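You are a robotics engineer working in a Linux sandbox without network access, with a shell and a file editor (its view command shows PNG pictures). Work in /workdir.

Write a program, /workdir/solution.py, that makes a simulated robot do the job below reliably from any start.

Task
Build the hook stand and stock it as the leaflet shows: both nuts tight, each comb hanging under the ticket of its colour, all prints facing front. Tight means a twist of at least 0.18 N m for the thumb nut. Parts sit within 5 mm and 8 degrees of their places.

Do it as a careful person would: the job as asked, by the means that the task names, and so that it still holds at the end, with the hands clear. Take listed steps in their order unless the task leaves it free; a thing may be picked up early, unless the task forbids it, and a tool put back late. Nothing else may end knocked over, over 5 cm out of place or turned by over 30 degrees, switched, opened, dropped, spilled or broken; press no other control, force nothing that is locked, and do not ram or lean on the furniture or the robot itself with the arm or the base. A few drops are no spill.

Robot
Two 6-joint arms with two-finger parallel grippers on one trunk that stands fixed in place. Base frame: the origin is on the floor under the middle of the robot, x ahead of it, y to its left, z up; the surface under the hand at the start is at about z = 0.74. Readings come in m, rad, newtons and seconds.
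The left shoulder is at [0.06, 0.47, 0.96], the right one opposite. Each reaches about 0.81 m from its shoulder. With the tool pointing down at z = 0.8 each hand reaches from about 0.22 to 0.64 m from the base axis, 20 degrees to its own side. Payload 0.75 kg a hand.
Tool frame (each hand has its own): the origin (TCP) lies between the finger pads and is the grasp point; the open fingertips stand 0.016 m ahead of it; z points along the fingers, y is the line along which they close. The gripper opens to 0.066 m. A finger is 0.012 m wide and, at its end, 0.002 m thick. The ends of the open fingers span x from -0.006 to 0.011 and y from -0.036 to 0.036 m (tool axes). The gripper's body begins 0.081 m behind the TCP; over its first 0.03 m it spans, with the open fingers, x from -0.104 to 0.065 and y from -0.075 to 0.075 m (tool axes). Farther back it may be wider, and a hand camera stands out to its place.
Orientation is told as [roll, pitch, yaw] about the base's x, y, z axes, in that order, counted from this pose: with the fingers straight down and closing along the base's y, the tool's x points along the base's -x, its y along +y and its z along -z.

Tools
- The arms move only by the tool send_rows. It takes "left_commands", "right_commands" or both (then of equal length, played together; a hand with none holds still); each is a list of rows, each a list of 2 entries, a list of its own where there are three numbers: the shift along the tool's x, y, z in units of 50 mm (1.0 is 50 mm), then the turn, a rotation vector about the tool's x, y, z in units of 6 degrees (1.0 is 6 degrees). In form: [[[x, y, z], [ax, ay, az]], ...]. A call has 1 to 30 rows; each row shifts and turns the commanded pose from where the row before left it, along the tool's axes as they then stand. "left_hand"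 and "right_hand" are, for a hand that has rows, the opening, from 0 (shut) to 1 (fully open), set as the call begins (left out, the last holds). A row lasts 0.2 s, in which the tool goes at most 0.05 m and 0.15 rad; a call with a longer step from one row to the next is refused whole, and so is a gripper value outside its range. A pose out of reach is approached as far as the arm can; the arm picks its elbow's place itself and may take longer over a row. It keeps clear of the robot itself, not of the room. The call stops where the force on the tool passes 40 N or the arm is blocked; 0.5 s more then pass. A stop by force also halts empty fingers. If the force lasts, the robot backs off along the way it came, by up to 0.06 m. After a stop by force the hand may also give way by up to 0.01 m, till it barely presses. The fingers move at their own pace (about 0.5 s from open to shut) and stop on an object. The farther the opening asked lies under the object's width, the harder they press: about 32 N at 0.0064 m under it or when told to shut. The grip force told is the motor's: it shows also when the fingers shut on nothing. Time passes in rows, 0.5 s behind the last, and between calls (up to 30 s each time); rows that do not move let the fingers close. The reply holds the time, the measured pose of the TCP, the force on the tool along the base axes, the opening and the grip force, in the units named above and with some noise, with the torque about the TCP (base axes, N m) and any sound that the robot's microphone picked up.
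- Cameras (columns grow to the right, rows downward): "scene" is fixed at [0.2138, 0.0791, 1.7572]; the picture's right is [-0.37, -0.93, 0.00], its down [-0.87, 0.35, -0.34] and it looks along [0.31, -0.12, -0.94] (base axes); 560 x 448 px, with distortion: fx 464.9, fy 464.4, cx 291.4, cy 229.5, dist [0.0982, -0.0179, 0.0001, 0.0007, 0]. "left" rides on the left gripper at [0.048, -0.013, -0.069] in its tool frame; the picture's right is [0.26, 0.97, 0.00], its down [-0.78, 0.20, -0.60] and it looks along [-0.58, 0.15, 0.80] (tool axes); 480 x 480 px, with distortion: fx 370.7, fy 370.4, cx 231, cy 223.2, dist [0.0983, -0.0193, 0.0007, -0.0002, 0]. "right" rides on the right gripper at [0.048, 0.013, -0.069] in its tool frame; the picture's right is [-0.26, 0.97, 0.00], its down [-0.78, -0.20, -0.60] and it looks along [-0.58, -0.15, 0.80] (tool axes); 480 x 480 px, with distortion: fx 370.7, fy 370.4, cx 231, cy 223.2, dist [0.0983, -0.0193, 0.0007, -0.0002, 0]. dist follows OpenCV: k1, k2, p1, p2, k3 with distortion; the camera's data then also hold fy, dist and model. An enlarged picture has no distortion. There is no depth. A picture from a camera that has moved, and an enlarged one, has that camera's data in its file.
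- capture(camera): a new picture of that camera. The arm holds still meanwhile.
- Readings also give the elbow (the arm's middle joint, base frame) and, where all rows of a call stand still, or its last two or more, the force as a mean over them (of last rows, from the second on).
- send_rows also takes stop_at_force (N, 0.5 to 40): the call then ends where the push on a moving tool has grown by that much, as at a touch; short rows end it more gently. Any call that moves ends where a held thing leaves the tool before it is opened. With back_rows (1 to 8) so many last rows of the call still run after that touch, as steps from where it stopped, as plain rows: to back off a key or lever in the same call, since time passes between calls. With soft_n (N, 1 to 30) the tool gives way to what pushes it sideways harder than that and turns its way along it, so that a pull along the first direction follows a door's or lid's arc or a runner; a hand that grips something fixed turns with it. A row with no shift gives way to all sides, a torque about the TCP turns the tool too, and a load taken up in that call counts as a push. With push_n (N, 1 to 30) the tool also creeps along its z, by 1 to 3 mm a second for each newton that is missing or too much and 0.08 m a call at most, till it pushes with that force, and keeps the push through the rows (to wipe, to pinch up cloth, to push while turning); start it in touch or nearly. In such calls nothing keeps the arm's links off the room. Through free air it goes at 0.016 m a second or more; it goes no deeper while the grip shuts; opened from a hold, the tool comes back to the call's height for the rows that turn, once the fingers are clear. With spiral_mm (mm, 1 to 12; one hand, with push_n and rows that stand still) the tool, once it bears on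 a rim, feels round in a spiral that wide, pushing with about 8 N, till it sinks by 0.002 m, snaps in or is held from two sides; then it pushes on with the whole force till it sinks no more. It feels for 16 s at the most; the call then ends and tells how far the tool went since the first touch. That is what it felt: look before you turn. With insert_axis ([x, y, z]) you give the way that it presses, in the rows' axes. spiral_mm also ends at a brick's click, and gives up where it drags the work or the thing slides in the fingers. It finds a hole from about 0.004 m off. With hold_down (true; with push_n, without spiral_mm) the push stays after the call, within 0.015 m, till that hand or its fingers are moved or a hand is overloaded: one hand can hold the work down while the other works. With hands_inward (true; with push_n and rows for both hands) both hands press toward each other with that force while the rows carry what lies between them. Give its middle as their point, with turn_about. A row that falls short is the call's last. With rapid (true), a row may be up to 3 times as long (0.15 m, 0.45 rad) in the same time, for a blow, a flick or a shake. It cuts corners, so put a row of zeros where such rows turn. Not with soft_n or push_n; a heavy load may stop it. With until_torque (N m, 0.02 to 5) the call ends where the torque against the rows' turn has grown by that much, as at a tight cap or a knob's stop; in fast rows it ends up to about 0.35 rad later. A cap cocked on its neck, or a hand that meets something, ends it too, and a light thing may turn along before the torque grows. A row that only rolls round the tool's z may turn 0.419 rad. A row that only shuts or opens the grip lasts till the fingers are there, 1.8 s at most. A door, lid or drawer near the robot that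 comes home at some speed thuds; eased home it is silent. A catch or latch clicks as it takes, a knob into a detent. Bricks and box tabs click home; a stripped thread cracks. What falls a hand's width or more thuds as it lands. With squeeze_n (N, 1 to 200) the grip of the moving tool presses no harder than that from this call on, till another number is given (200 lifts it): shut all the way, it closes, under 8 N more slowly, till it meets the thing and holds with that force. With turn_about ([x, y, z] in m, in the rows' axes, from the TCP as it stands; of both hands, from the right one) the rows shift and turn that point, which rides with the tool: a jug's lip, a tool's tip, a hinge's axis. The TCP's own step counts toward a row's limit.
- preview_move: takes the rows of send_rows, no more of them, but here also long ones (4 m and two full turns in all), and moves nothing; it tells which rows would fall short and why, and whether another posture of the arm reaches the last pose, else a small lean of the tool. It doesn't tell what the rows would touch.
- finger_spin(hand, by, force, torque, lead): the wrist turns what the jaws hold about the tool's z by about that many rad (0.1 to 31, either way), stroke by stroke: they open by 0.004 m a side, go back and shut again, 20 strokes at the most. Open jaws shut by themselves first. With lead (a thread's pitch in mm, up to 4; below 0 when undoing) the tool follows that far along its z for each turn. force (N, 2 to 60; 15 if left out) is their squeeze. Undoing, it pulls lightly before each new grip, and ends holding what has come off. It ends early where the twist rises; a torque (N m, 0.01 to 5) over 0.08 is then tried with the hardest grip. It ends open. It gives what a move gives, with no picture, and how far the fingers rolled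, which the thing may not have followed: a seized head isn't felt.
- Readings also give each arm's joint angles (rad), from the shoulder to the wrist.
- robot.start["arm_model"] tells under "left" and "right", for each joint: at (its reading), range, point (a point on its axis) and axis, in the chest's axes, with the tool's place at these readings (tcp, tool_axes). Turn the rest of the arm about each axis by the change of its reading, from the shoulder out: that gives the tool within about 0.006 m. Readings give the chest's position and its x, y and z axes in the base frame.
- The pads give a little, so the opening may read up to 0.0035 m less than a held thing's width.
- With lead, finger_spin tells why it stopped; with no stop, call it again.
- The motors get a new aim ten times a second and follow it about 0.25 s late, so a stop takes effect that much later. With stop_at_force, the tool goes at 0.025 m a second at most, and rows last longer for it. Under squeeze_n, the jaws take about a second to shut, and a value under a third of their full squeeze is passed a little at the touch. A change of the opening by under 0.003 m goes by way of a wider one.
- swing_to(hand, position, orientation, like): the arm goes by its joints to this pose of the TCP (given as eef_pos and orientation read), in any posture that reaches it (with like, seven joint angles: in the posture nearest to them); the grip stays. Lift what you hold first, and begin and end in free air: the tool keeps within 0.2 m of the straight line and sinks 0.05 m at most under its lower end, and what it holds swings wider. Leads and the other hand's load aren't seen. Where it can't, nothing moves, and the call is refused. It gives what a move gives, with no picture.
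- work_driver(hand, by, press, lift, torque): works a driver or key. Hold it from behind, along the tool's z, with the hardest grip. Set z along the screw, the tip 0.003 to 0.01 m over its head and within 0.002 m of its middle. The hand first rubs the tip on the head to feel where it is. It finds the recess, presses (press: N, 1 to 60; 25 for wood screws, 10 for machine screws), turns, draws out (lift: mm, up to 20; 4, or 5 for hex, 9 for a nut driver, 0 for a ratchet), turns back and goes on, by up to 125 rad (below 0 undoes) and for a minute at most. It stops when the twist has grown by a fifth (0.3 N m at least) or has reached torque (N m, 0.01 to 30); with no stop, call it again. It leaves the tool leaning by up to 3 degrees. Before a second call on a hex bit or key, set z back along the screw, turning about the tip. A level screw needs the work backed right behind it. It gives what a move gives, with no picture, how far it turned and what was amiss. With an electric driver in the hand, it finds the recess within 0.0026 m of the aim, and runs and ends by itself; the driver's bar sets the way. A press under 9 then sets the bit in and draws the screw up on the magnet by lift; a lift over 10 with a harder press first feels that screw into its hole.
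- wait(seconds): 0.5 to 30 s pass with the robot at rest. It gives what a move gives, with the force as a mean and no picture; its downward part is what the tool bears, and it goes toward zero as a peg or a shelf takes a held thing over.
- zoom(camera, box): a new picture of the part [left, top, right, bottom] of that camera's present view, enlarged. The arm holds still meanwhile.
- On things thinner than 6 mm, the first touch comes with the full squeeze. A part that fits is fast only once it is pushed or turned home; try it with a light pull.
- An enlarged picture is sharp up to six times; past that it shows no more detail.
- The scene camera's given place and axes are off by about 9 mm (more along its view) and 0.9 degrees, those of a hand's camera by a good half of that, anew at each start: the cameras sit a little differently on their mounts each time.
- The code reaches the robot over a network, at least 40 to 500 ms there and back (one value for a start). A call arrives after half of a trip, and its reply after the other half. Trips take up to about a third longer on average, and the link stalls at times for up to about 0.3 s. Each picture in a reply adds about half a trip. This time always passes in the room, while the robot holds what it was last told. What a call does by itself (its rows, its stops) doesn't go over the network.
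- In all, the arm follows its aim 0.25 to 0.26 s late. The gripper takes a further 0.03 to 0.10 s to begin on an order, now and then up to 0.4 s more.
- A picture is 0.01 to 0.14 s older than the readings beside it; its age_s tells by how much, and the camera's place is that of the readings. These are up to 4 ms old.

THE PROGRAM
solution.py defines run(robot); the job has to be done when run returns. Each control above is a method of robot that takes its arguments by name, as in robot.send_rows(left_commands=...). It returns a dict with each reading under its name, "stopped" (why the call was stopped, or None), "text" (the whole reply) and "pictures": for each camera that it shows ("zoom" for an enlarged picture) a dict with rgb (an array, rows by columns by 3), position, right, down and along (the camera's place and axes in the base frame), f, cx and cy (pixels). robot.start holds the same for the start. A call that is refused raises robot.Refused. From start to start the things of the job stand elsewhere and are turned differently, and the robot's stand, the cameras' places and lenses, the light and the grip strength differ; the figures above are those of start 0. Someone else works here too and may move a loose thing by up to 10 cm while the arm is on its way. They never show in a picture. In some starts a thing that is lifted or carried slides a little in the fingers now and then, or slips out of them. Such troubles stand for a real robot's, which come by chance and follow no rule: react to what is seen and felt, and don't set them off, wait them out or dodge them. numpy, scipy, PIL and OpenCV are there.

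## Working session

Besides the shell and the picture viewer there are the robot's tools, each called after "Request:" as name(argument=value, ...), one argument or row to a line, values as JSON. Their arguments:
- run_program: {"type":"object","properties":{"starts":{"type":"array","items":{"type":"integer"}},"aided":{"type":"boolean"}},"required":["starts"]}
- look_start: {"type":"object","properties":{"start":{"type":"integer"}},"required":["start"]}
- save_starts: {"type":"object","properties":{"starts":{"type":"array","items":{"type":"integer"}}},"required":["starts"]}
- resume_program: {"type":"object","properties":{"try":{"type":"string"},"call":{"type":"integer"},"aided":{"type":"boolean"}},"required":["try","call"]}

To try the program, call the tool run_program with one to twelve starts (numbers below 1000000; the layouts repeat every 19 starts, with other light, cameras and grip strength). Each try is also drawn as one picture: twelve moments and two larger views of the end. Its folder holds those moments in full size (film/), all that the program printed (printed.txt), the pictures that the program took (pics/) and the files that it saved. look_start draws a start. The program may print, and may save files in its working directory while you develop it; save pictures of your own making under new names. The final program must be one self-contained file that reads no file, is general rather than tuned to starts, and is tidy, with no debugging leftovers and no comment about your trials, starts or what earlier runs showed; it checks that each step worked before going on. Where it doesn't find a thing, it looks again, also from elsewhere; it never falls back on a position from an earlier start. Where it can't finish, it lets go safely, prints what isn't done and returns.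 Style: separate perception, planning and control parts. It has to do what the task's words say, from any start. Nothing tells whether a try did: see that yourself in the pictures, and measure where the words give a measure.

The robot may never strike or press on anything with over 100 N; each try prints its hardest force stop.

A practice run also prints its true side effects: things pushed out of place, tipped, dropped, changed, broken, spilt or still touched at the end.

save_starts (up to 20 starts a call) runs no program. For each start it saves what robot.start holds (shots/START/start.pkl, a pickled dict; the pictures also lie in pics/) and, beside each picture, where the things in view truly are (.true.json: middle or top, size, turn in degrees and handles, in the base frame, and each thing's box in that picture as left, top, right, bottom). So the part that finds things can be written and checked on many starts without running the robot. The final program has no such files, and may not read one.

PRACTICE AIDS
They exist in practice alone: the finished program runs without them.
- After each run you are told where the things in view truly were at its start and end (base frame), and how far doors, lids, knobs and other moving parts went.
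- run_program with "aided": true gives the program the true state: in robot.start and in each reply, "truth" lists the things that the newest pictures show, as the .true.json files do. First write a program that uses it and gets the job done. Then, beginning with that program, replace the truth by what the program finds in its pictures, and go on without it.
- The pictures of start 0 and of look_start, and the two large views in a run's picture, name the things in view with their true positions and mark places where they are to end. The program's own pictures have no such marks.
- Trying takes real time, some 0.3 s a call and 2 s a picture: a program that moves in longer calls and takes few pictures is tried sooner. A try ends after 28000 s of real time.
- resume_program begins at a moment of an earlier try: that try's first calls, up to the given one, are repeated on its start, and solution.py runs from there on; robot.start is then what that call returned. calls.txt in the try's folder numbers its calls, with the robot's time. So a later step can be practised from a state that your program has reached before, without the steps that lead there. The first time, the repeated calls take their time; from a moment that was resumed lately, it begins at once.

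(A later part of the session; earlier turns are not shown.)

```bash
cd /workdir && cat src/c_vision.py
```

```text
# ======================================================================================
# Perception: fitting the shapes' edges to pictures
# ======================================================================================

def camera_pose(picture):
    return trued(pose(picture["position"], np.column_stack([picture["right"], picture["down"], picture["along"]])))


class View:
    """One picture, with the frame of the camera that took it (x right, y down, z along)."""

    def __init__(self, picture, camera):
        self.camera = camera
        self.image = cv2.GaussianBlur(picture["rgb"].astype(np.float32), (0, 0), 0.8)
        self.focal = np.array([picture["f"], picture.get("fy", picture["f"])])
        self.centre = np.array([picture["cx"], picture["cy"]])
        self.radial = np.asarray(picture.get("dist", np.zeros(5)))[:2]
        self.size = np.array(self.image.shape[1::-1])
        self.field = self.flats(np.array([[6.0, 6.0], self.size - 7.0]))

    def stretch(self, flat):
        r2 = np.minimum((flat ** 2).sum(-1, keepdims=True), 3.0)
        return 1 + self.radial[0] * r2 + self.radial[1] * r2 ** 2

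    def pixels(self, flat):
        return flat * self.stretch(flat) * self.focal + self.centre

    def flats(self, pixels):
        flat = bent = (np.asarray(pixels, float) - self.centre) / self.focal
        for _ in range(4):
            flat = bent / self.stretch(flat)
        return flat

    def project(self, points):
        seen = apply(inv(self.camera.world), points)
        return self.pixels(seen[..., :2] / np.maximum(seen[..., 2:], 1e-3))

    def on_level(self, pixels, height):
        """Where the rays through these pixels meet a level plane."""
        T, flat = self.camera.world, self.flats(pixels)
        rays = flat @ T[:3, :2].T + T[:3, 2]
        return T[:3, 3] + rays * (height - T[2, 3]) / rays[..., 2:]

    def inside(self, pixels, margin=0.0):
        return ((pixels >= margin) & (pixels <= self.size - 1 - margin)).all(-1)

    def shows(self, points, margin=0.0):
        return (apply(inv(self.camera.world), points)[..., 2] > 0.02) & self.inside(self.project(points), margin)

    def sample(self, pixels):
        grid = np.ascontiguousarray(pixels, np.float32)
        return cv2.remap(self.image, grid, None, cv2.INTER_LINEAR, borderMode=cv2.BORDER_REPLICATE)


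class Caster:
    """Tells, for rays of one camera, how far they get and which colour they should meet."""

    def __init__(self, camera_pose, things):
        to_camera = inv(camera_pose)
        planes, colours, hulls = [], [], []
        for thing in things:
            T, shape = to_camera @ thing.world, thing.shape
            normals = shape.planes[..., :3] @ T[:3, :3].T
            planes.append(np.concatenate([normals, (shape.planes[..., 3] - normals @ T[:3, 3])[..., None]], -1))
            colours.append(shape.colours)
            hulls.append(apply(T, shape.hulls))
        self.planes = np.concatenate(planes).astype(np.float32)
        rise = self.planes[..., :3] @ to_camera[:3, 2]
        self.colours = np.concatenate(colours) * (0.58 + 0.42 * np.clip(rise, -0.4, 1))[..., None]
        hulls = np.concatenate(hulls)
        flat = hulls[..., :2] / np.maximum(hulls[..., 2:], 1e-4)
        self.low, self.high = flat.min(1), flat.max(1)
        self.low[(hulls[..., 2] < 1e-3).any(1)], self.high[(hulls[..., 2] < 1e-3).any(1)] = -9, 9
        self.low[(hulls[..., 2] < 1e-3).all(1)] = 99

    def cast(self, flat):
        depth, colour = np.full(len(flat), 9.0), np.tile(ROOM_GREY, (len(flat), 1))
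        if not len(flat):
            return depth, colour
        near = np.nonzero((self.low < flat.max(0)).all(1) & (self.high > flat.min(0)).all(1))[0]
        low, high, x, y = self.low[near], self.high[near], flat[:, :1], flat[:, 1:]
        ray, solid = np.nonzero((x > low[:, 0]) & (x < high[:, 0]) & (y > low[:, 1]) & (y < high[:, 1]))
        solid = near[solid]
        planes, aim = self.planes[solid], flat[ray].astype(np.float32)
        slope = planes[..., 0] * aim[:, :1] + planes[..., 1] * aim[:, 1:] + planes[..., 2]
        slope[slope == 0] = 1e-9
        reach = -planes[..., 3] / slope
        entries = np.where(slope < 0, reach, -np.inf)
        face, entry = entries.argmax(1), entries.max(1)
        hit = np.nonzero((entry < np.where(slope > 0, reach, np.inf).min(1)) & (entry > 2 * MM))[0]
        hit = hit[np.argsort(-entry[hit])]
        depth[ray[hit]], colour[ray[hit]] = entry[hit], self.colours[solid[hit], face[hit]]
        return depth, colour


class Edges:
    """Points along the edges of one thing that should show in one view, and what the picture has near them."""
    CANDIDATES = 4

    def __init__(self, view, thing, caster, spacing, limit):
        self.view, self.thing = view, thing
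        shape, T = thing.shape, inv(view.camera.world) @ thing.world
        edge, fraction = self.spread(view, shape, T, spacing)
        start, end = shape.corners[shape.ends[edge, 0]], shape.corners[shape.ends[edge, 1]]
        points = start + (end - start) * fraction[:, None]
        seen = apply(T, points)
        ahead = seen + unit(end - start) @ T[:3, :3].T * 1e-4
        flat = seen[:, :2] / seen[:, 2:]
        along = unit(view.pixels(ahead[:, :2] / ahead[:, 2:]) - view.pixels(flat))
        across = along[:, ::-1] * [1, -1]
        step = across * 1.3 / view.focal
        depth, colour = caster.cast(np.vstack([flat - step, flat + step, flat - step / 20, flat + step / 20]))
        depth, colour = depth.reshape(4, -1), colour.reshape(4, -1, 3)
        painted = shape.paint[edge].any(1)
        colour[0, painted] = shape.paint[edge[painted]]
        contrast = (colour[1] - colour[0]) / (colour[1] + colour[0] + 30).mean(1, keepdims=True)
        strength = np.linalg.norm(contrast, axis=1)
        sharp = painted | (np.abs(colour[3] - colour[2]).max(1) > 3)
        clear = (depth[2:].max(0) > seen[:, 2] - 0.4 * MM) & (depth[:2].min(0) > seen[:, 2] - 8 * MM)
        keep = np.nonzero(clear & sharp & (strength > 0.07))[0]
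        if len(keep) > limit:
            keep = keep[np.linspace(0, len(keep) - 1, limit).astype(int)]
        self.edge, self.fraction, self.points = edge[keep], fraction[keep], points[keep]
        self.pixels, self.across, self.along = view.pixels(flat[keep]), across[keep], along[keep]
        self.contrast, self.strength = unit(contrast[keep]), strength[keep]
        self.scale = view.focal[0] / seen[keep, 2]
        repeats = np.minimum(np.bincount(self.edge, minlength=1)[self.edge], 12)
        self.variance = 0.5 ** 2 + repeats * (0.07 * MM * self.scale) ** 2
        self.reach = self.response = self.offsets = self.weights = None

    @staticmethod
    def spread(view, shape, T, spacing):
        """Even steps in the picture along the edges that face the camera."""
        ends = apply(T, shape.corners)[shape.ends]
        facing = np.einsum("efk,ek->ef", shape.normals @ T[:3, :3].T, ends[:, 0]) < 0
        edge = np.nonzero(np.where(shape.outline_only, facing[:, 0] != facing[:, 1], facing.any(1)))[0]
        start, run = ends[edge, 0], ends[edge, 1] - ends[edge, 0]
        (left, top), (right, bottom) = view.field
        walls = np.array([[1, 0, -left], [-1, 0, right], [0, 1, -top], [0, -1, bottom], [0, 0, 1]])
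        offset, slope = start @ walls.T - [0, 0, 0, 0, 0.02], run @ walls.T + 1e-12
        first = np.maximum(np.where(slope > 0, -offset / slope, 0).max(1), 0)
        last = np.minimum(np.where(slope < 0, -offset / slope, 1).min(1), 1)
        shown = last > first
        edge, start, run, first, last = edge[shown], start[shown], run[shown], first[shown], last[shown]
        a, b = start + run * first[:, None], start + run * last[:, None]
        length = np.linalg.norm(a[:, :2] / a[:, 2:] - b[:, :2] / b[:, 2:], axis=1) * view.focal[0]
        count = np.where(length > 2.5, np.maximum(length // spacing, 1), 0).astype(int)
        which = np.repeat(np.arange(len(edge)), count)
        share = (np.arange(len(which)) - np.repeat(np.cumsum(count) - count, count) + 0.5) / count[which]
        share = share * a[which, 2] / (share * a[which, 2] + (1 - share) * b[which, 2])
        return edge[which], first[which] + share * (last - first)[which]

    def __len__(self):
        return len(self.points)

    def scan(self, reach):
        """How much the picture looks like the expected edge, at each pixel across it (0 to 1)."""
        self.reach = reach = int(np.ceil(reach)) + 1
        steps = np.arange(-reach - 1, reach + 2.0)
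        line = self.pixels[:, None] + steps[:, None] * self.across[:, None]
        profile = sum(self.view.sample(line + k * self.along[:, None]) for k in (-1.5, 0, 1.5)) / 3
        change = profile[:, 2:] - profile[:, :-2]
        match = np.einsum("nsk,nk->ns", change, self.contrast)
        agreement = np.maximum(match, 0) / (np.linalg.norm(change, axis=2) + 1e-3)
        rise = np.maximum(match, 0) * self.view.inside(line[:, 1:-1], 1)
        level = (profile[:, 2:] + profile[:, :-2]).mean(2) + 30
        relative = rise * agreement / level / np.minimum(0.05 + 0.25 * self.strength, 0.16)[:, None]
        self.response = relative ** 2 / (relative ** 2 + 0.6)
        before, middle, after = rise[:, :-2], rise[:, 1:-1], rise[:, 2:]
        peaks = np.where((middle > before) & (middle >= after), self.response[:, 1:-1], 0)
        best = np.argsort(-peaks, axis=1)[:, :self.CANDIDATES]
        before, middle, after = (np.take_along_axis(side, best, 1) for side in (before, middle, after))
        self.weights = np.take_along_axis(peaks, best, 1)
        self.offsets = best + 1 - reach + np.clip((after - before) / (4 * middle - 2 * (before + after) + 1e-6), -1, 1)

    def moved(self):
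        """How far across its edge each point lies now from where the picture was scanned."""
        return ((self.view.project(apply(self.thing.world, self.points)) - self.pixels) * self.across).sum(1)

    def gradient(self, frame, pivot):
        """Pixels across the edges for each unit of a twist of this frame, in the axes of its pivot."""
        sign = (frame in self.thing.chain()) - (frame in self.view.camera.chain())
        if not sign:
            return None
        T, points = self.view.camera.world, apply(self.thing.world, self.points)
        seen = (points - T[:3, 3]) @ T[:3, :3]
        flat = seen[:, :2] / seen[:, 2:]
        pull = np.column_stack([self.across, -(self.across * flat).sum(1)]) @ T[:3, :3].T
        pull *= sign * self.view.focal[0] * self.view.stretch(flat) / seen[:, 2:]
        axes = frame.world @ pivot
        return np.hstack([pull @ axes[:3, :3], cross(points - axes[:3, 3], pull) @ axes[:3, :3]])

    def matches(self, moved, tolerance):
        """For each point: the pixels to its likeliest edge in the picture, and the trust in that."""
        errors = self.offsets - moved[:, None]
        trust = self.weights / (1 + (errors / np.reshape(tolerance, (-1, 1))) ** 2) ** 2
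        best = trust.argmax(1)[:, None]
        return np.take_along_axis(errors, best, 1)[:, 0], np.take_along_axis(trust, best, 1)[:, 0]


Doubt = namedtuple("Doubt", "sizes pivot")


def doubt(shift_mm, turn_deg, pivot=np.eye(4)):
    """Standard deviations of a frame's place, along and about the axes of a pivot that is fixed in it."""
    return Doubt(np.concatenate([np.broadcast_to(shift_mm, 3) * MM, np.broadcast_to(turn_deg, 3) * DEG]), pivot)


class Fit:
    """Moves the free frames, each within its doubt, till the edges of the things lie on those in the views.

    Edges whose place in a view hangs on one of the pending frames are left out.
    """

    def __init__(self, views, subjects, scenery, free, pending=(), limit=250):
        self.views, self.subjects, self.scenery, self.limit = views, subjects, scenery, limit
        self.frames, self.pending = list(free), set(pending)
        self.doubts = np.concatenate([unsure.sizes for unsure in free.values()])
        self.pivots = [unsure.pivot for unsure in free.values()]
        self.priors = self.state()
        self.edges, self.normal, self.seen = [], np.eye(len(self.doubts)), {}

    def state(self):
        return [frame.local.copy() for frame in self.frames]

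    def restore(self, state):
        for frame, local in zip(self.frames, state):
            frame.local = local.copy()

    def sample(self):
        self.edges = []
        for view in self.views:
            things = [thing for thing in self.subjects if self.matters(view, thing)]
            if things:
                caster = Caster(view.camera.world, [thing for thing in self.scenery if self.in_sight(view, thing)])
                self.edges += [Edges(view, thing, caster, 6, self.limit) for thing in things]
        self.edges = [edges for edges in self.edges if len(edges) >= 3]
        return bool(self.edges)

    def matters(self, view, thing):
        between = set(thing.chain()) ^ set(view.camera.chain())
        return not between & self.pending and not between.isdisjoint(self.frames) and self.in_sight(view, thing)

    @staticmethod
    def in_sight(view, thing):
        corners = apply(inv(view.camera.world) @ thing.world, thing.shape.bounds)
        low, high = view.field
        flat, depth = corners[:, :2], corners[:, 2:]
        return (depth > 0).any() and (flat > low * depth).any(0).all() and (flat < high * depth).any(0).all()

    def jacobian(self, edges):
        """Pixels across the edges for each standard deviation of each free frame."""
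        result = np.zeros((len(edges), len(self.doubts)))
        for i, (frame, pivot) in enumerate(zip(self.frames, self.pivots)):
            gradient = edges.gradient(frame, pivot)
            if gradient is not None:
                result[:, 6 * i:6 * i + 6] = gradient
        return result * self.doubts

    def step(self, change):
        for frame, pivot, twist in zip(self.frames, self.pivots, (change * self.doubts).reshape(-1, 6)):
            frame.local = trued(frame.local @ pivot @ pose(twist[:3], rot(twist[3:])) @ inv(pivot))

    def drift(self):
        moves = [inv(prior @ pivot) @ frame.local @ pivot
                 for prior, frame, pivot in zip(self.priors, self.frames, self.pivots)]
        return np.concatenate([twist_between(np.eye(4), move) for move in moves]) / self.doubts

    def search(self, keep):
        """The best few changes from a coarse search, two principal directions at a time."""
        jacobian = np.vstack([self.jacobian(edges) for edges in self.edges])
        power, axes = np.linalg.eigh(jacobian.T @ jacobian / len(jacobian))
        sizes, axes = np.sqrt(np.maximum(power[::-1], 1e-12)), axes[:, ::-1]
        reach = int(min(3.0 * np.percentile(np.linalg.norm(jacobian, axis=1), 85) + 4, 200))
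        for edges in self.edges:
            edges.scan(reach)
        thin = slice(None, None, 1 + len(jacobian) // 350)
        response = np.vstack([edges.response for edges in self.edges])[thin].astype(np.float32)
        effect = (jacobian @ axes)[thin].astype(np.float32)
        rows = np.arange(len(response)) * (response.shape[1] + 2)
        beam = np.zeros((1, len(sizes)))
        for first in range(0, 6, 2):
            if sizes[first] < 1.0:
                break
            slack = max(1.2, 0.6 * np.linalg.norm(sizes[first + 2:]), sizes[first] / 12)
            table = cv2.dilate(response, np.ones((1, 2 * int(slack) + 1), np.uint8))
            table = cv2.GaussianBlur(table, (0, 1), slack / 2)
            table = np.pad(table - 0.6 * table.mean(1, keepdims=True), ((0, 0), (1, 1)))
            counts = [int(min(3 * sizes[k] / slack, 30)) for k in (first, first + 1)]
            grid = np.array(list(itertools.product(*(np.linspace(-3, 3, 2 * n + 1) * (n > 0) for n in counts))))
            trials = np.repeat(beam, len(grid), 0)
            trials[:, first:first + 2] = np.tile(grid, (len(beam), 1))
            columns = trials[:, :first + 2].astype(np.float32) @ effect[:, :first + 2].T + reach + 2.5
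            scores = table.ravel()[rows + np.clip(columns, 0, table.shape[1] - 1).astype(np.int32)].mean(1)
            scores -= 0.004 * (trials ** 2).sum(1)
            beam = []
            while len(beam) < keep + 2 and scores.max() > -9:
                beam.append(trials[scores.argmax()])
                scores[np.linalg.norm((trials - beam[-1]) * sizes, axis=1) < 2 * slack] = -99
            beam = np.array(beam)
        return beam[:keep] @ axes.T

    def refine(self, tolerances):
        """Gauss-Newton steps with ever stricter matches; gives the share of edge points that were found."""
        if not self.sample():
            return 0.0
        for edges in self.edges:
            edges.scan(2 * tolerances[0] + 2)
        jacobians = [self.jacobian(edges) for edges in self.edges]
        for tolerance in tolerances:
            self.normal, pull = np.eye(len(self.doubts)), -self.drift()
            for edges, jacobian in zip(self.edges, jacobians):
                errors, trust = edges.matches(edges.moved(), np.hypot(tolerance, 0.2 * MM * edges.scale))
                weighted = jacobian.T * trust / (edges.variance + (tolerance / 3) ** 2)
                self.normal += weighted @ jacobian
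                pull += weighted @ errors
            self.step(np.linalg.solve(self.normal, pull))
        return self.support()

    def solve(self, tries=3):
        if not self.sample():
            return self
        start, results = self.state(), []
        for change in self.search(tries) if tries else [0.0]:
            self.restore(start)
            self.step(change)
            support = self.refine((5, 4, 3, 2, 1.5))
            results.append((support - 0.003 * (self.drift() ** 2).sum(), self.state()))
            if support > 0.75:
                break
        self.restore(max(results, key=lambda result: result[0])[1])
        self.refine((2.5, 1.5, 1.2, 1.0))
        return self

    def chosen(self, thing, view):
        return [edges for edges in self.edges if thing in (None, edges.thing) and view in (None, edges.view)]

    def support(self, thing=None, view=None):
        """Share of the edge points (of one thing, in one view) that lie on a fitting edge in the pictures."""
        trust = [edges.matches(edges.moved(), np.hypot(2.5, 0.5 * MM * edges.scale))[1]
                 for edges in self.chosen(thing, view)]
        return float(np.minimum(np.concatenate(trust) * 1.4, 1).mean()) if trust else 0.0

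    def count(self, thing=None, view=None):
        return sum(map(len, self.chosen(thing, view)))

    def foresee(self):
        """What these views would tell if their edges showed as they should."""
        self.sample()
        information = np.zeros_like(self.normal)
        for edges in self.edges:
            jacobian = self.jacobian(edges)
            information += (jacobian.T * np.minimum(edges.strength, 0.6) / (edges.variance + 1)) @ jacobian
        return information

    def spread(self, thing, other, point):
        """Standard deviations of the place of a point of one thing against another (base axes)."""
        effect = np.zeros((6, len(self.doubts)))
        for i, (frame, pivot) in enumerate(zip(self.frames, self.pivots)):
            T = frame.world @ pivot
            block = np.kron(np.eye(2), T[:3, :3])
            block[:3, 3:] = cross(T[:3, :3].T, apply(thing.world, point) - T[:3, 3]).T
            effect[:, 6 * i:6 * i + 6] = block * ((frame in thing.chain()) - (frame in other.chain()))
        effect *= self.doubts
        return np.sqrt(np.diag(effect @ np.linalg.solve(self.normal, effect.T)))


def fit_in_turn(views, subjects, scenery, free, order):
    """Finds some of the free frames one after the other, and then fits them all together."""
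    together = Fit(views, subjects, scenery, free)
    for i, frame in enumerate(order):
        Fit(views, subjects, scenery, {frame: free[frame]}, order[i + 1:]).solve()
    together.refine((3, 2, 1.5, 1.2, 1.0))
    return together


# ======================================================================================
# Perception: finding a thing by its colour and outline
# ======================================================================================

def tones(rgb):
    """Colours as a complex number whose angle is the hue and whose size is the depth of the colour."""
    red, green, blue = np.moveaxis(np.log(np.asarray(rgb, np.float32) + 12), -1, 0)
    return (red - green) / 2 ** 0.5 + 1j * (red + green - 2 * blue) / 6 ** 0.5


def colour_gain(view, scenery):
    """What the picture's channels must be multiplied by to show the known things in their own colours."""
    grid = np.stack(np.meshgrid(*(np.linspace(3, size - 4, 30) for size in view.size)), -1)
    _, expected = Caster(view.camera.world, scenery).cast(view.flats(grid.reshape(-1, 2)))
    known = (expected.mean(1) > 70) & (expected != ROOM_GREY).any(1)
    seen = view.sample(grid).reshape(-1, 3)[known] + 1
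    return np.median(expected[known] / seen, 0) if known.sum() > 20 else np.ones(3)


def likeness(rgb, colour):
    """From -1 to 1: whether each pixel has this colour rather than another of the kit or the table."""
    seen, own, light = tones(rgb), tones(colour), np.mean(rgb, -1)
    if abs(own) < 0.1:
        return np.clip(np.minimum((0.13 - np.abs(seen)) / 0.04, (light - 140) / 20), -1, 1)
    rival = np.min([np.abs(np.angle(seen / tones(paint))) for paint in PALETTE if paint != colour], 0)
    least = min(0.5 if abs(np.angle(own / tones(WOOD))) < 0.9 else 0.17, 0.6 * abs(own))
    tests = (rival - np.abs(np.angle(seen / own))) / 0.1, (np.abs(seen) - least) / 0.05, (light - 25) / 10
    return np.clip(np.min(tests, 0), -1, 1)


def silhouette(view, placed, corner=(0, 0), size=None, scale=1.0):
    """A mask of where these (shape, pose) pairs lie in a window of the view."""
    mask = np.zeros(tuple(view.size if size is None else size)[::-1], np.uint8)
    to_camera = inv(view.camera.world)
    for shape, T in placed:
        hulls = apply(to_camera @ T, shape.hulls)
        for hull in hulls[(hulls[..., 2] > 0.02).all(1)]:
            outline = (view.pixels(hull[:, :2] / hull[:, 2:]) * scale - corner).clip(-4000, 4000)
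            cv2.fillConvexPoly(mask, cv2.convexHull(np.int32(outline * 16)), 1, shift=4)
    return mask


def sightings(view, evidence, shape, lies, ground, count=4):
    """The likeliest poses of a shape that lies on the ground in one of these ways."""
    _, _, boxes, middles = cv2.connectedComponentsWithStats(np.uint8(cv2.blur(evidence, (3, 3)) > 0.3))
    found = []
    for blob in 1 + np.argsort(-boxes[1:, 4])[:4]:
        spot = view.on_level(middles[blob], TABLE_HEIGHT + 10 * MM)
        pixels = shape.radius * view.focal[0] / apply(inv(view.camera.world), spot)[2]
        if boxes[blob, 2:4].max() < 0.25 * pixels:
            continue
        scale = min(1.0, 50 / pixels)
        half, middle = int(pixels * scale * 1.5) + 6, np.round(middles[blob] * scale).astype(int)
        small = cv2.resize(evidence, None, fx=scale, fy=scale, interpolation=cv2.INTER_AREA)
        window = np.pad(small, 2 * half + 2)[middle[1] + 2:, middle[0] + 2:][:4 * half, :4 * half] + 0.15
        for lie, yaw in itertools.product(lies, range(0, 360, 4 if shape.radius > 0.1 else 12)):
            T = pose((*spot[:2], ground(spot)), about_z(yaw * DEG)) @ lie
            mask = silhouette(view, [(shape, T)], middle - half, (2 * half, 2 * half), scale)
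            _, score, _, best = cv2.minMaxLoc(cv2.matchTemplate(window, np.float32(mask), cv2.TM_CCORR))
            there = view.on_level(middles[blob] + (np.array(best) - half) / scale, spot[2])
            if score > 0.2 * mask.sum() > 0:
                found.append((score ** 2 / mask.sum() / scale ** 2, shifted(T, there - spot)))
    chosen = []
    for _, T in sorted(found, key=lambda entry: -entry[0]):
        gaps = [gap_between(T, other) for other in chosen]
        if len(chosen) < count and all(shift > 0.02 or turn > 0.3 for shift, turn in gaps):
            chosen.append(T)
    return chosen
```

```bash
cd /workdir && cat src/d_eyes.py src/h_job.py
```

```text
# ======================================================================================
# Perception: keeping the world up to date with the robot's cameras
# ======================================================================================

class Eyes:
    """Takes pictures and measures from them where the kit, its parts and the hands are."""
    SEEN, FIELD = 0.4, 0.13

    def __init__(self, robot, world, arms):
        self.robot, self.world, self.arms = robot, world, arms
        pictures = robot.start["pictures"]
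        self.scene_camera = Frame("scene camera", camera_pose(pictures["scene"]))
        self.lenses = {arm: View(pictures[arm.side], arm.camera) for arm in arms}
        self.lenses[None] = View(pictures["scene"], self.scene_camera)

    def scenery(self):
        return self.world.things() + [frame for arm in self.arms for frame in arm.body]

    def take(self, arm, reply):
        picture = next(iter(reply["pictures"].values()))
        if arm:
            arm.read_picture(picture)
        return View(picture, self.lenses[arm].camera)

    def capture(self, arm=None):
        """A whole picture of a hand's camera, or of the scene camera."""
        return self.take(arm, self.robot.capture(camera=arm.side if arm else "scene"))

    def box(self, arm, point, field):
        """The part of a camera's picture that shows a field of this width round a point."""
        lens = self.lenses[arm]
        depth = max(apply(inv(lens.camera.world), point)[2], 0.02)
        half = np.clip(field / depth * lens.focal[0] / lens.size[1], 1 / 6, 1) * lens.size / 2
        middle = np.clip(lens.project(point), half, lens.size - half)
        return np.concatenate([middle - half, middle + half])

    def zooms(self, arm, points, field):
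        """Enlarged pictures that together show those of the points which the camera can see."""
        views = []
        for point in points:
            if self.lenses[arm].shows(point) and not any(view.shows(point, 60) for view in views):
                box = np.round(self.box(arm, point, field)).astype(int).tolist()
                views.append(self.take(arm, self.robot.zoom(camera=arm.side if arm else "scene", box=box)))
        return views

    def foreseen(self, arm, points):
        """Views, without pictures, like those that enlarging these points would give."""
        lens, views = self.lenses[arm], []
        for point in points:
            if lens.shows(point) and not any(view.shows(point, 60) for view in views):
                box, view = self.box(arm, point, self.FIELD), copy.copy(lens)
                times = lens.size[0] / (box[2] - box[0])
                view.focal, view.centre = lens.focal * times, (lens.centre - box[:2]) * times
                view.field = lens.flats(box.reshape(2, 2))
                views.append(view)
        return views

    def doubt_of(self, part, scale=1.0):
        """How far a part may be from where it was last known: in the fingers, in a place, or lying loose."""
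        spin = np.array([0, 0, 15 * (part.kind == "nut")])
        if part.place is None:
            turn = spin + (1.2, 2.0 * scale, 1.2)
            return doubt(np.multiply((1.5, 0.5, 1.5), scale), turn, inv(part.local) @ pose(PINCH))
        if part.place.depth:
            sway = np.array([0.8, 0.8, 0]) * (part.kind == "bar")
            return doubt((sway + 0.7) * scale, spin + 1.5 * scale, pose(part.tips.mean(0)))
        level = inv(part.world) @ pose(apply(part.world, part.shape.balance))
        shift = 2.5 * scale
        turn = spin[2] or shift * MM / part.shape.radius / DEG
        if tilt_of(part.world) < 3 * DEG:
            return doubt((shift, shift, 0.2), (0.1, 0.1, turn), level)
        return doubt((shift, shift, 2.5), (5, 5, 1.5 * turn), level)

    def measure(self, views, focus=(), scale=1.0):
        """Fits the hands that took these views and the parts in focus to all that stands firm."""
        world = self.world
        arms = [arm for arm in self.arms if any(view.camera is arm.camera for view in views)]
        firm = [part for part in world.parts if part.place and (part.place.depth or part is world.base)]
        firm = [part for part in firm if any(Fit.in_sight(view, part) for view in views)]
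        loose = [part for part in focus if part not in firm or scale > 1]
        free = {part: self.doubt_of(part, 0.4 if part is world.base else 1.0) for part in firm}
        free.update({arm.hand: arm.calibration.uncertainty(arm.joints) for arm in arms})
        free.update({part: self.doubt_of(part, scale) for part in loose})
        if not free:
            raise Trouble("nothing known is in sight")
        order = [world.base] * (world.base in firm and world.base not in loose) + [arm.hand for arm in arms]
        order += [part for part in focus[::-1] if part in free and part not in order]
        before = {frame: frame.local for frame in free}
        fit = fit_in_turn(views, world.mats + list(dict.fromkeys(firm + loose)), self.scenery(), free, order)
        fit.seen = {part: fit.support(part) for part in {*focus, *firm}}
        for arm in arms:
            self.learn(arm, fit, [view for view in views if view.camera is arm.camera])
        for part in fit.seen:
            if not (part in focus or part is world.base) or fit.seen[part] < self.SEEN:
                part.local = before[part]
        return fit

    def learn(self, arm, fit, views):
        support = max(fit.support(view=view) for view in views)
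        if support > 0.3:
            sure = fit.spread(arm.hand, self.world.table, np.zeros(3)) < Calibration.NOISE * 1.5
            arm.calibration.learn(arm.joints, arm.hand.world, support > 0.45 and sure.all())
        arm.place_frames()

    def sight(self, views, part, others=()):
        """Measures a part, more widely if it is not where it should be; tells whether it was seen."""
        for scale in (1.0, 3.5):
            fit = self.measure(views, [part, *others] if scale == 1 else [part], scale)
            if fit.seen[part] >= self.SEEN:
                return True
        return False

    def calibrate(self, arm, looks):
        """Finds the camera's place on the hand from the open fingers, then the arm's errors from each look."""
        views = [view for view, _ in looks]
        fit = Fit(views, arm.fingers, arm.fingers, {arm.camera: doubt(3.3, 0.4)}).solve()
        now, supports = arm.joints, []
        for view, arm.joints in looks:
            arm.place_frames()
            supports.append(self.measure([view]).support(view=view))
        arm.joints = now
        arm.place_frames()
        return fit.support() > 0.3 and np.median(supports) > 0.45

    def find_kit(self):
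        """Finds the two grey mats on the wooden table, and sets the scene camera right by them."""
        view, world, cell = self.capture(), self.world, 5 * MM
        ground = np.stack(np.meshgrid(np.arange(0, 1.1, cell), np.arange(-0.9, 0.9, cell), TABLE_HEIGHT), -1)[:, :, 0]
        colours = view.sample(view.project(ground))
        warmth = tones(colours).imag + 0.35 * np.log(colours.mean(-1) + 12)
        around = np.stack(np.meshgrid(np.arange(-0.17, 0.27, cell), np.arange(-0.5, 0.5, cell)), -1)
        best = []
        for yaw in range(-12, 13, 3):
            x, y = np.moveaxis(around @ about_z(yaw * DEG)[:2, :2] / MM, -1, 0)
            outside = np.min([np.max([MAT_X[0] - x, x - MAT_X[1], low - y, y - high], 0) for low, high in MATS_Y], 0)
            pattern = (outside > 0) * (outside < 30) * 2.0 - (outside <= 0)
            scores = cv2.matchTemplate(np.float32(warmth), np.float32(pattern), cv2.TM_CCOEFF)
            _, score, _, (column, row) = cv2.minMaxLoc(scores)
            best.append((score, pose(ground[row, column] - [*around[0, 0], 0], about_z(yaw * DEG))))
        world.table.local = max(best, key=lambda entry: entry[0])[1]
        for kind in KINDS:
            for part, place in zip(world.of_kind(kind), world.holders(kind)):
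                world.put(part, place)
        subjects = world.things()[1:]
        free = {world.table: doubt((8, 8, 0.01), (0.01, 0.01, 1.5)), self.scene_camera: doubt((6, 6, 9), 0.7)}
        if Fit([view], subjects, self.scenery(), free).solve().support() < self.SEEN:
            raise Trouble("the kit's mats were not found")
        views = self.overview()
        Fit(views, subjects, self.scenery(), {self.scene_camera: doubt(4, 0.3)}).solve()
        return views

    def overview(self):
        """Enlarged pictures of the whole work place."""
        spots = apply(self.world.table.world, np.array([(40, 330, 20), (40, -10, 0), (30, -340, 20)]) * MM)
        return [view for spot in spots for view in self.zooms(None, [spot], 0.52)]

    def colour_shares(self, views, part, colours):
        """For each colour, how many pixels of the part's place show it, and how many pixels that place has."""
        pixels = []
        for view in views:
            rows, columns = np.nonzero(cv2.erode(silhouette(view, [(part.shape, part.world)]), np.ones((3, 3))))
            spots = np.column_stack([columns, rows])[::1 + len(rows) // 300]
            if len(spots):
                own, scene = (Caster(view.camera.world, things).cast(view.flats(spots))[0]
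                              for things in ([part], self.scenery()))
                spots = spots[(own < 8) & (own < scene + MM)]
                pixels.append(view.image[spots[:, 1], spots[:, 0]] * colour_gain(view, self.scenery()))
        pixels = np.vstack([np.zeros((0, 3)), *pixels])
        return np.array([(likeness(pixels, colour) > 0).sum() for colour in colours]), len(pixels)

    def check_holders(self, views):
        """Sorts out which colour stands in which holder, and which holders are empty."""
        world = self.world
        for kind in ("comb", "ticket"):
            parts = world.of_kind(kind)
            places = [part.place for part in parts]
            counts = [self.colour_shares(views, part, COLOURS.values()) for part in parts]
            shares = np.array([count / (total + 10) for count, total in counts])
            order = max(itertools.permutations(range(len(parts))), key=lambda row: shares[row, range(len(row))].sum())
            for part, index in zip(parts, order):
                world.put(part, places[index])
        for part in world.parts:
            if part.place:
                fit = Fit(views, [part], self.scenery(), {part: self.doubt_of(part)}).solve()
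                if fit.count() > 10 and fit.support() < self.SEEN:
                    world.lose(part)
                else:
                    fit.restore(fit.priors)

    def search(self, views, part):
        """Looks for a part wherever it may lie in these views; tells how well the best find fits them."""
        world, found = self.world, [(0.0, None)]
        world.lose(part)
        maps = [self.evidence(view, part) for view in views]
        for lies in ([part.lies[:1]] if part is world.base else [part.lies[:1], part.lies[1:]]):
            poses = [T for view, evidence in zip(views, maps)
                     for T in sightings(view, evidence, part.shape, lies, world.ground)]
            for T in poses:
                world.lay(part, T)
                fit = Fit(views, [part], self.scenery(), {part: self.doubt_of(part, 2.0)}).solve()
                if fit.count() > 10 and fit.support() > self.SEEN:
                    (count,), total = self.colour_shares(views, part, [part.shape.colour])
                    found += [(fit.support() * min(1.0, 0.5 + count / total), part.world)] if count > 0.2 * total else []
            world.lose(part)
            if part.kind != "hook" and max(score for score, _ in found) > 0.7:
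                break
        score, T = max(found, key=lambda entry: entry[0])
        if score:
            world.lay(part, T)
        return score

    def evidence(self, view, part):
        """Where the picture has the part's colour on the table without a known thing to account for it."""
        world = self.world
        evidence = likeness(view.image * colour_gain(view, self.scenery()), part.shape.colour)
        known = [thing for thing in self.scenery() if thing is not world.table and thing not in world.mats]
        alike = [thing for thing in known if likeness(thing.shape.colour, part.shape.colour) > 0]
        hidden = silhouette(view, [(thing.shape, thing.world) for thing in known]) > 0
        evidence[hidden] = np.maximum(evidence[hidden], -0.15)
        evidence[cv2.dilate(silhouette(view, [(thing.shape, thing.world) for thing in alike]), np.ones((5, 5))) > 0] = -0.3
        pixels = np.stack(np.meshgrid(*map(np.arange, view.size)), -1)
        x, y, _ = np.moveaxis(apply(inv(world.table.world), view.on_level(pixels, TABLE_HEIGHT + 10 * MM)) / MM, -1, 0)
        evidence[(x < TABLE_FRONT - 10) | (x > 265) | (y < TABLE_END - 5) | (y > 530)] = -0.3
        return np.float32(evidence)


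# ======================================================================================
# The job
# ======================================================================================

class Job:
    def __init__(self, robot):
        self.world, self.arms = World(), [Arm(robot, side) for side in ("left", "right")]
        self.eyes = Eyes(robot, self.world, self.arms)
        self.planner = Planner(self.world, self.arms, self.eyes)
        self.hands = Hands(self.world, self.arms, self.eyes, self.planner)

    def survey(self):
        world, eyes = self.world, self.eyes
        for arm in self.arms:
            arm.follow([self.planner.parking(arm)], width=arm.FULL_WIDTH)
        views = eyes.find_kit()
        eyes.check_holders(views)
        for part in world.parts:
            if not part.parent:
                eyes.search(views, part)

    def calibrate(self):
        for arm in self.arms:
            looks = []
            for T in self.planner.inspections(arm):
                self.hands.travel(arm, T, arm.FULL_WIDTH)
                looks.append((self.eyes.capture(arm), arm.joints))
            if not self.eyes.calibrate(arm, looks):
                raise Trouble(f"the {arm.side} hand's camera does not see the kit")
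            self.hands.park(arm)

    def clear_way(self, way):
        """Puts aside the loose parts that lie where the base has to pass; the long bar has first choice of a spot."""
        world, planner = self.world, self.planner
        swept, stand = Blocks([(world.base.shape, T, 10) for T in way]), world.finished(way[-1])

        def stow(part, gone=()):
            if not part.parent or all(Blocks.of([part]).clearance(zone, MM) > 0 for zone in planner.reserved):
                return None
            built = [done for done in stand.parts if world.STEPS.index(done.kind) < world.STEPS.index(part.kind)]
            further_left = sum(other.world[1, 3] > part.world[1, 3] for other in world.of_kind(part.kind))
            move = planner.stow(part, stand.targets(part.kind)[further_left], built, gone)
            if not move:
                raise Trouble(f"the {part.name} cannot be put out of the base's way")
            return move

        (bar,), small = world.of_kind("bar"), world.of_kind("nut") + world.of_kind("hook")
        planner.reserved = [swept]
        foreseen = stow(bar, [part for part in small if part.place and not part.place.depth])
        for part in small + [bar]:
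            kept = [Blocks([(bar.shape, foreseen.place.pose(), 20)])] if foreseen and part is not bar else []
            planner.reserved = [swept] + kept
            move = stow(part)
            if move:
                self.hands.carry(move)
        planner.reserved = []

    def move_base(self):
        world, planner, eyes = self.world, self.planner, self.eyes
        self.clear_way(planner.base_way())
        moves, way = planner.slide(planner.base_way())
        self.hands.slide(moves, way)
        views = eyes.zooms(None, [world.base.world[:3, 3]], 0.45) + [eyes.capture(move.arm) for move in moves]
        if eyes.measure(views, [world.base], 3.0).seen[world.base] < eyes.SEEN:
            raise Missing(world.base)

    def open_places(self):
        """The leaflet's places that are not yet properly filled, in order, each with the parts that may fill it."""
        world = self.world
        for kind in world.STEPS[1:]:
            places = world.targets(kind)[::-1 if kind in ("upright", "ticket") else 1]
            homes = [place and world.home(place, kind) for place in places]
            for place, part in zip(places, homes):
                if not part:
                    yield kind, place, [part for part in world.of_kind(kind)
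                                        if part not in homes and (not place or part.colour == place.colour)]

    def advance(self):
        """Does the next thing that is to be done; tells whether there was one."""
        world, planner = self.world, self.planner
        if not self.hands.near(world.base.world, planner.base_goal()) and not any(
                part.parent is world.base for part in world.parts):
            self.move_base()
            return True
        for kind, place, parts in self.open_places():
            moves = [move for part in parts if part.parent and (move := planner.route(part, place))]
            if not moves:
                raise Trouble(f"no {kind} can be brought to its place")
            self.hands.carry(min(moves, key=lambda move: move.cost))
            return True
        return False
```

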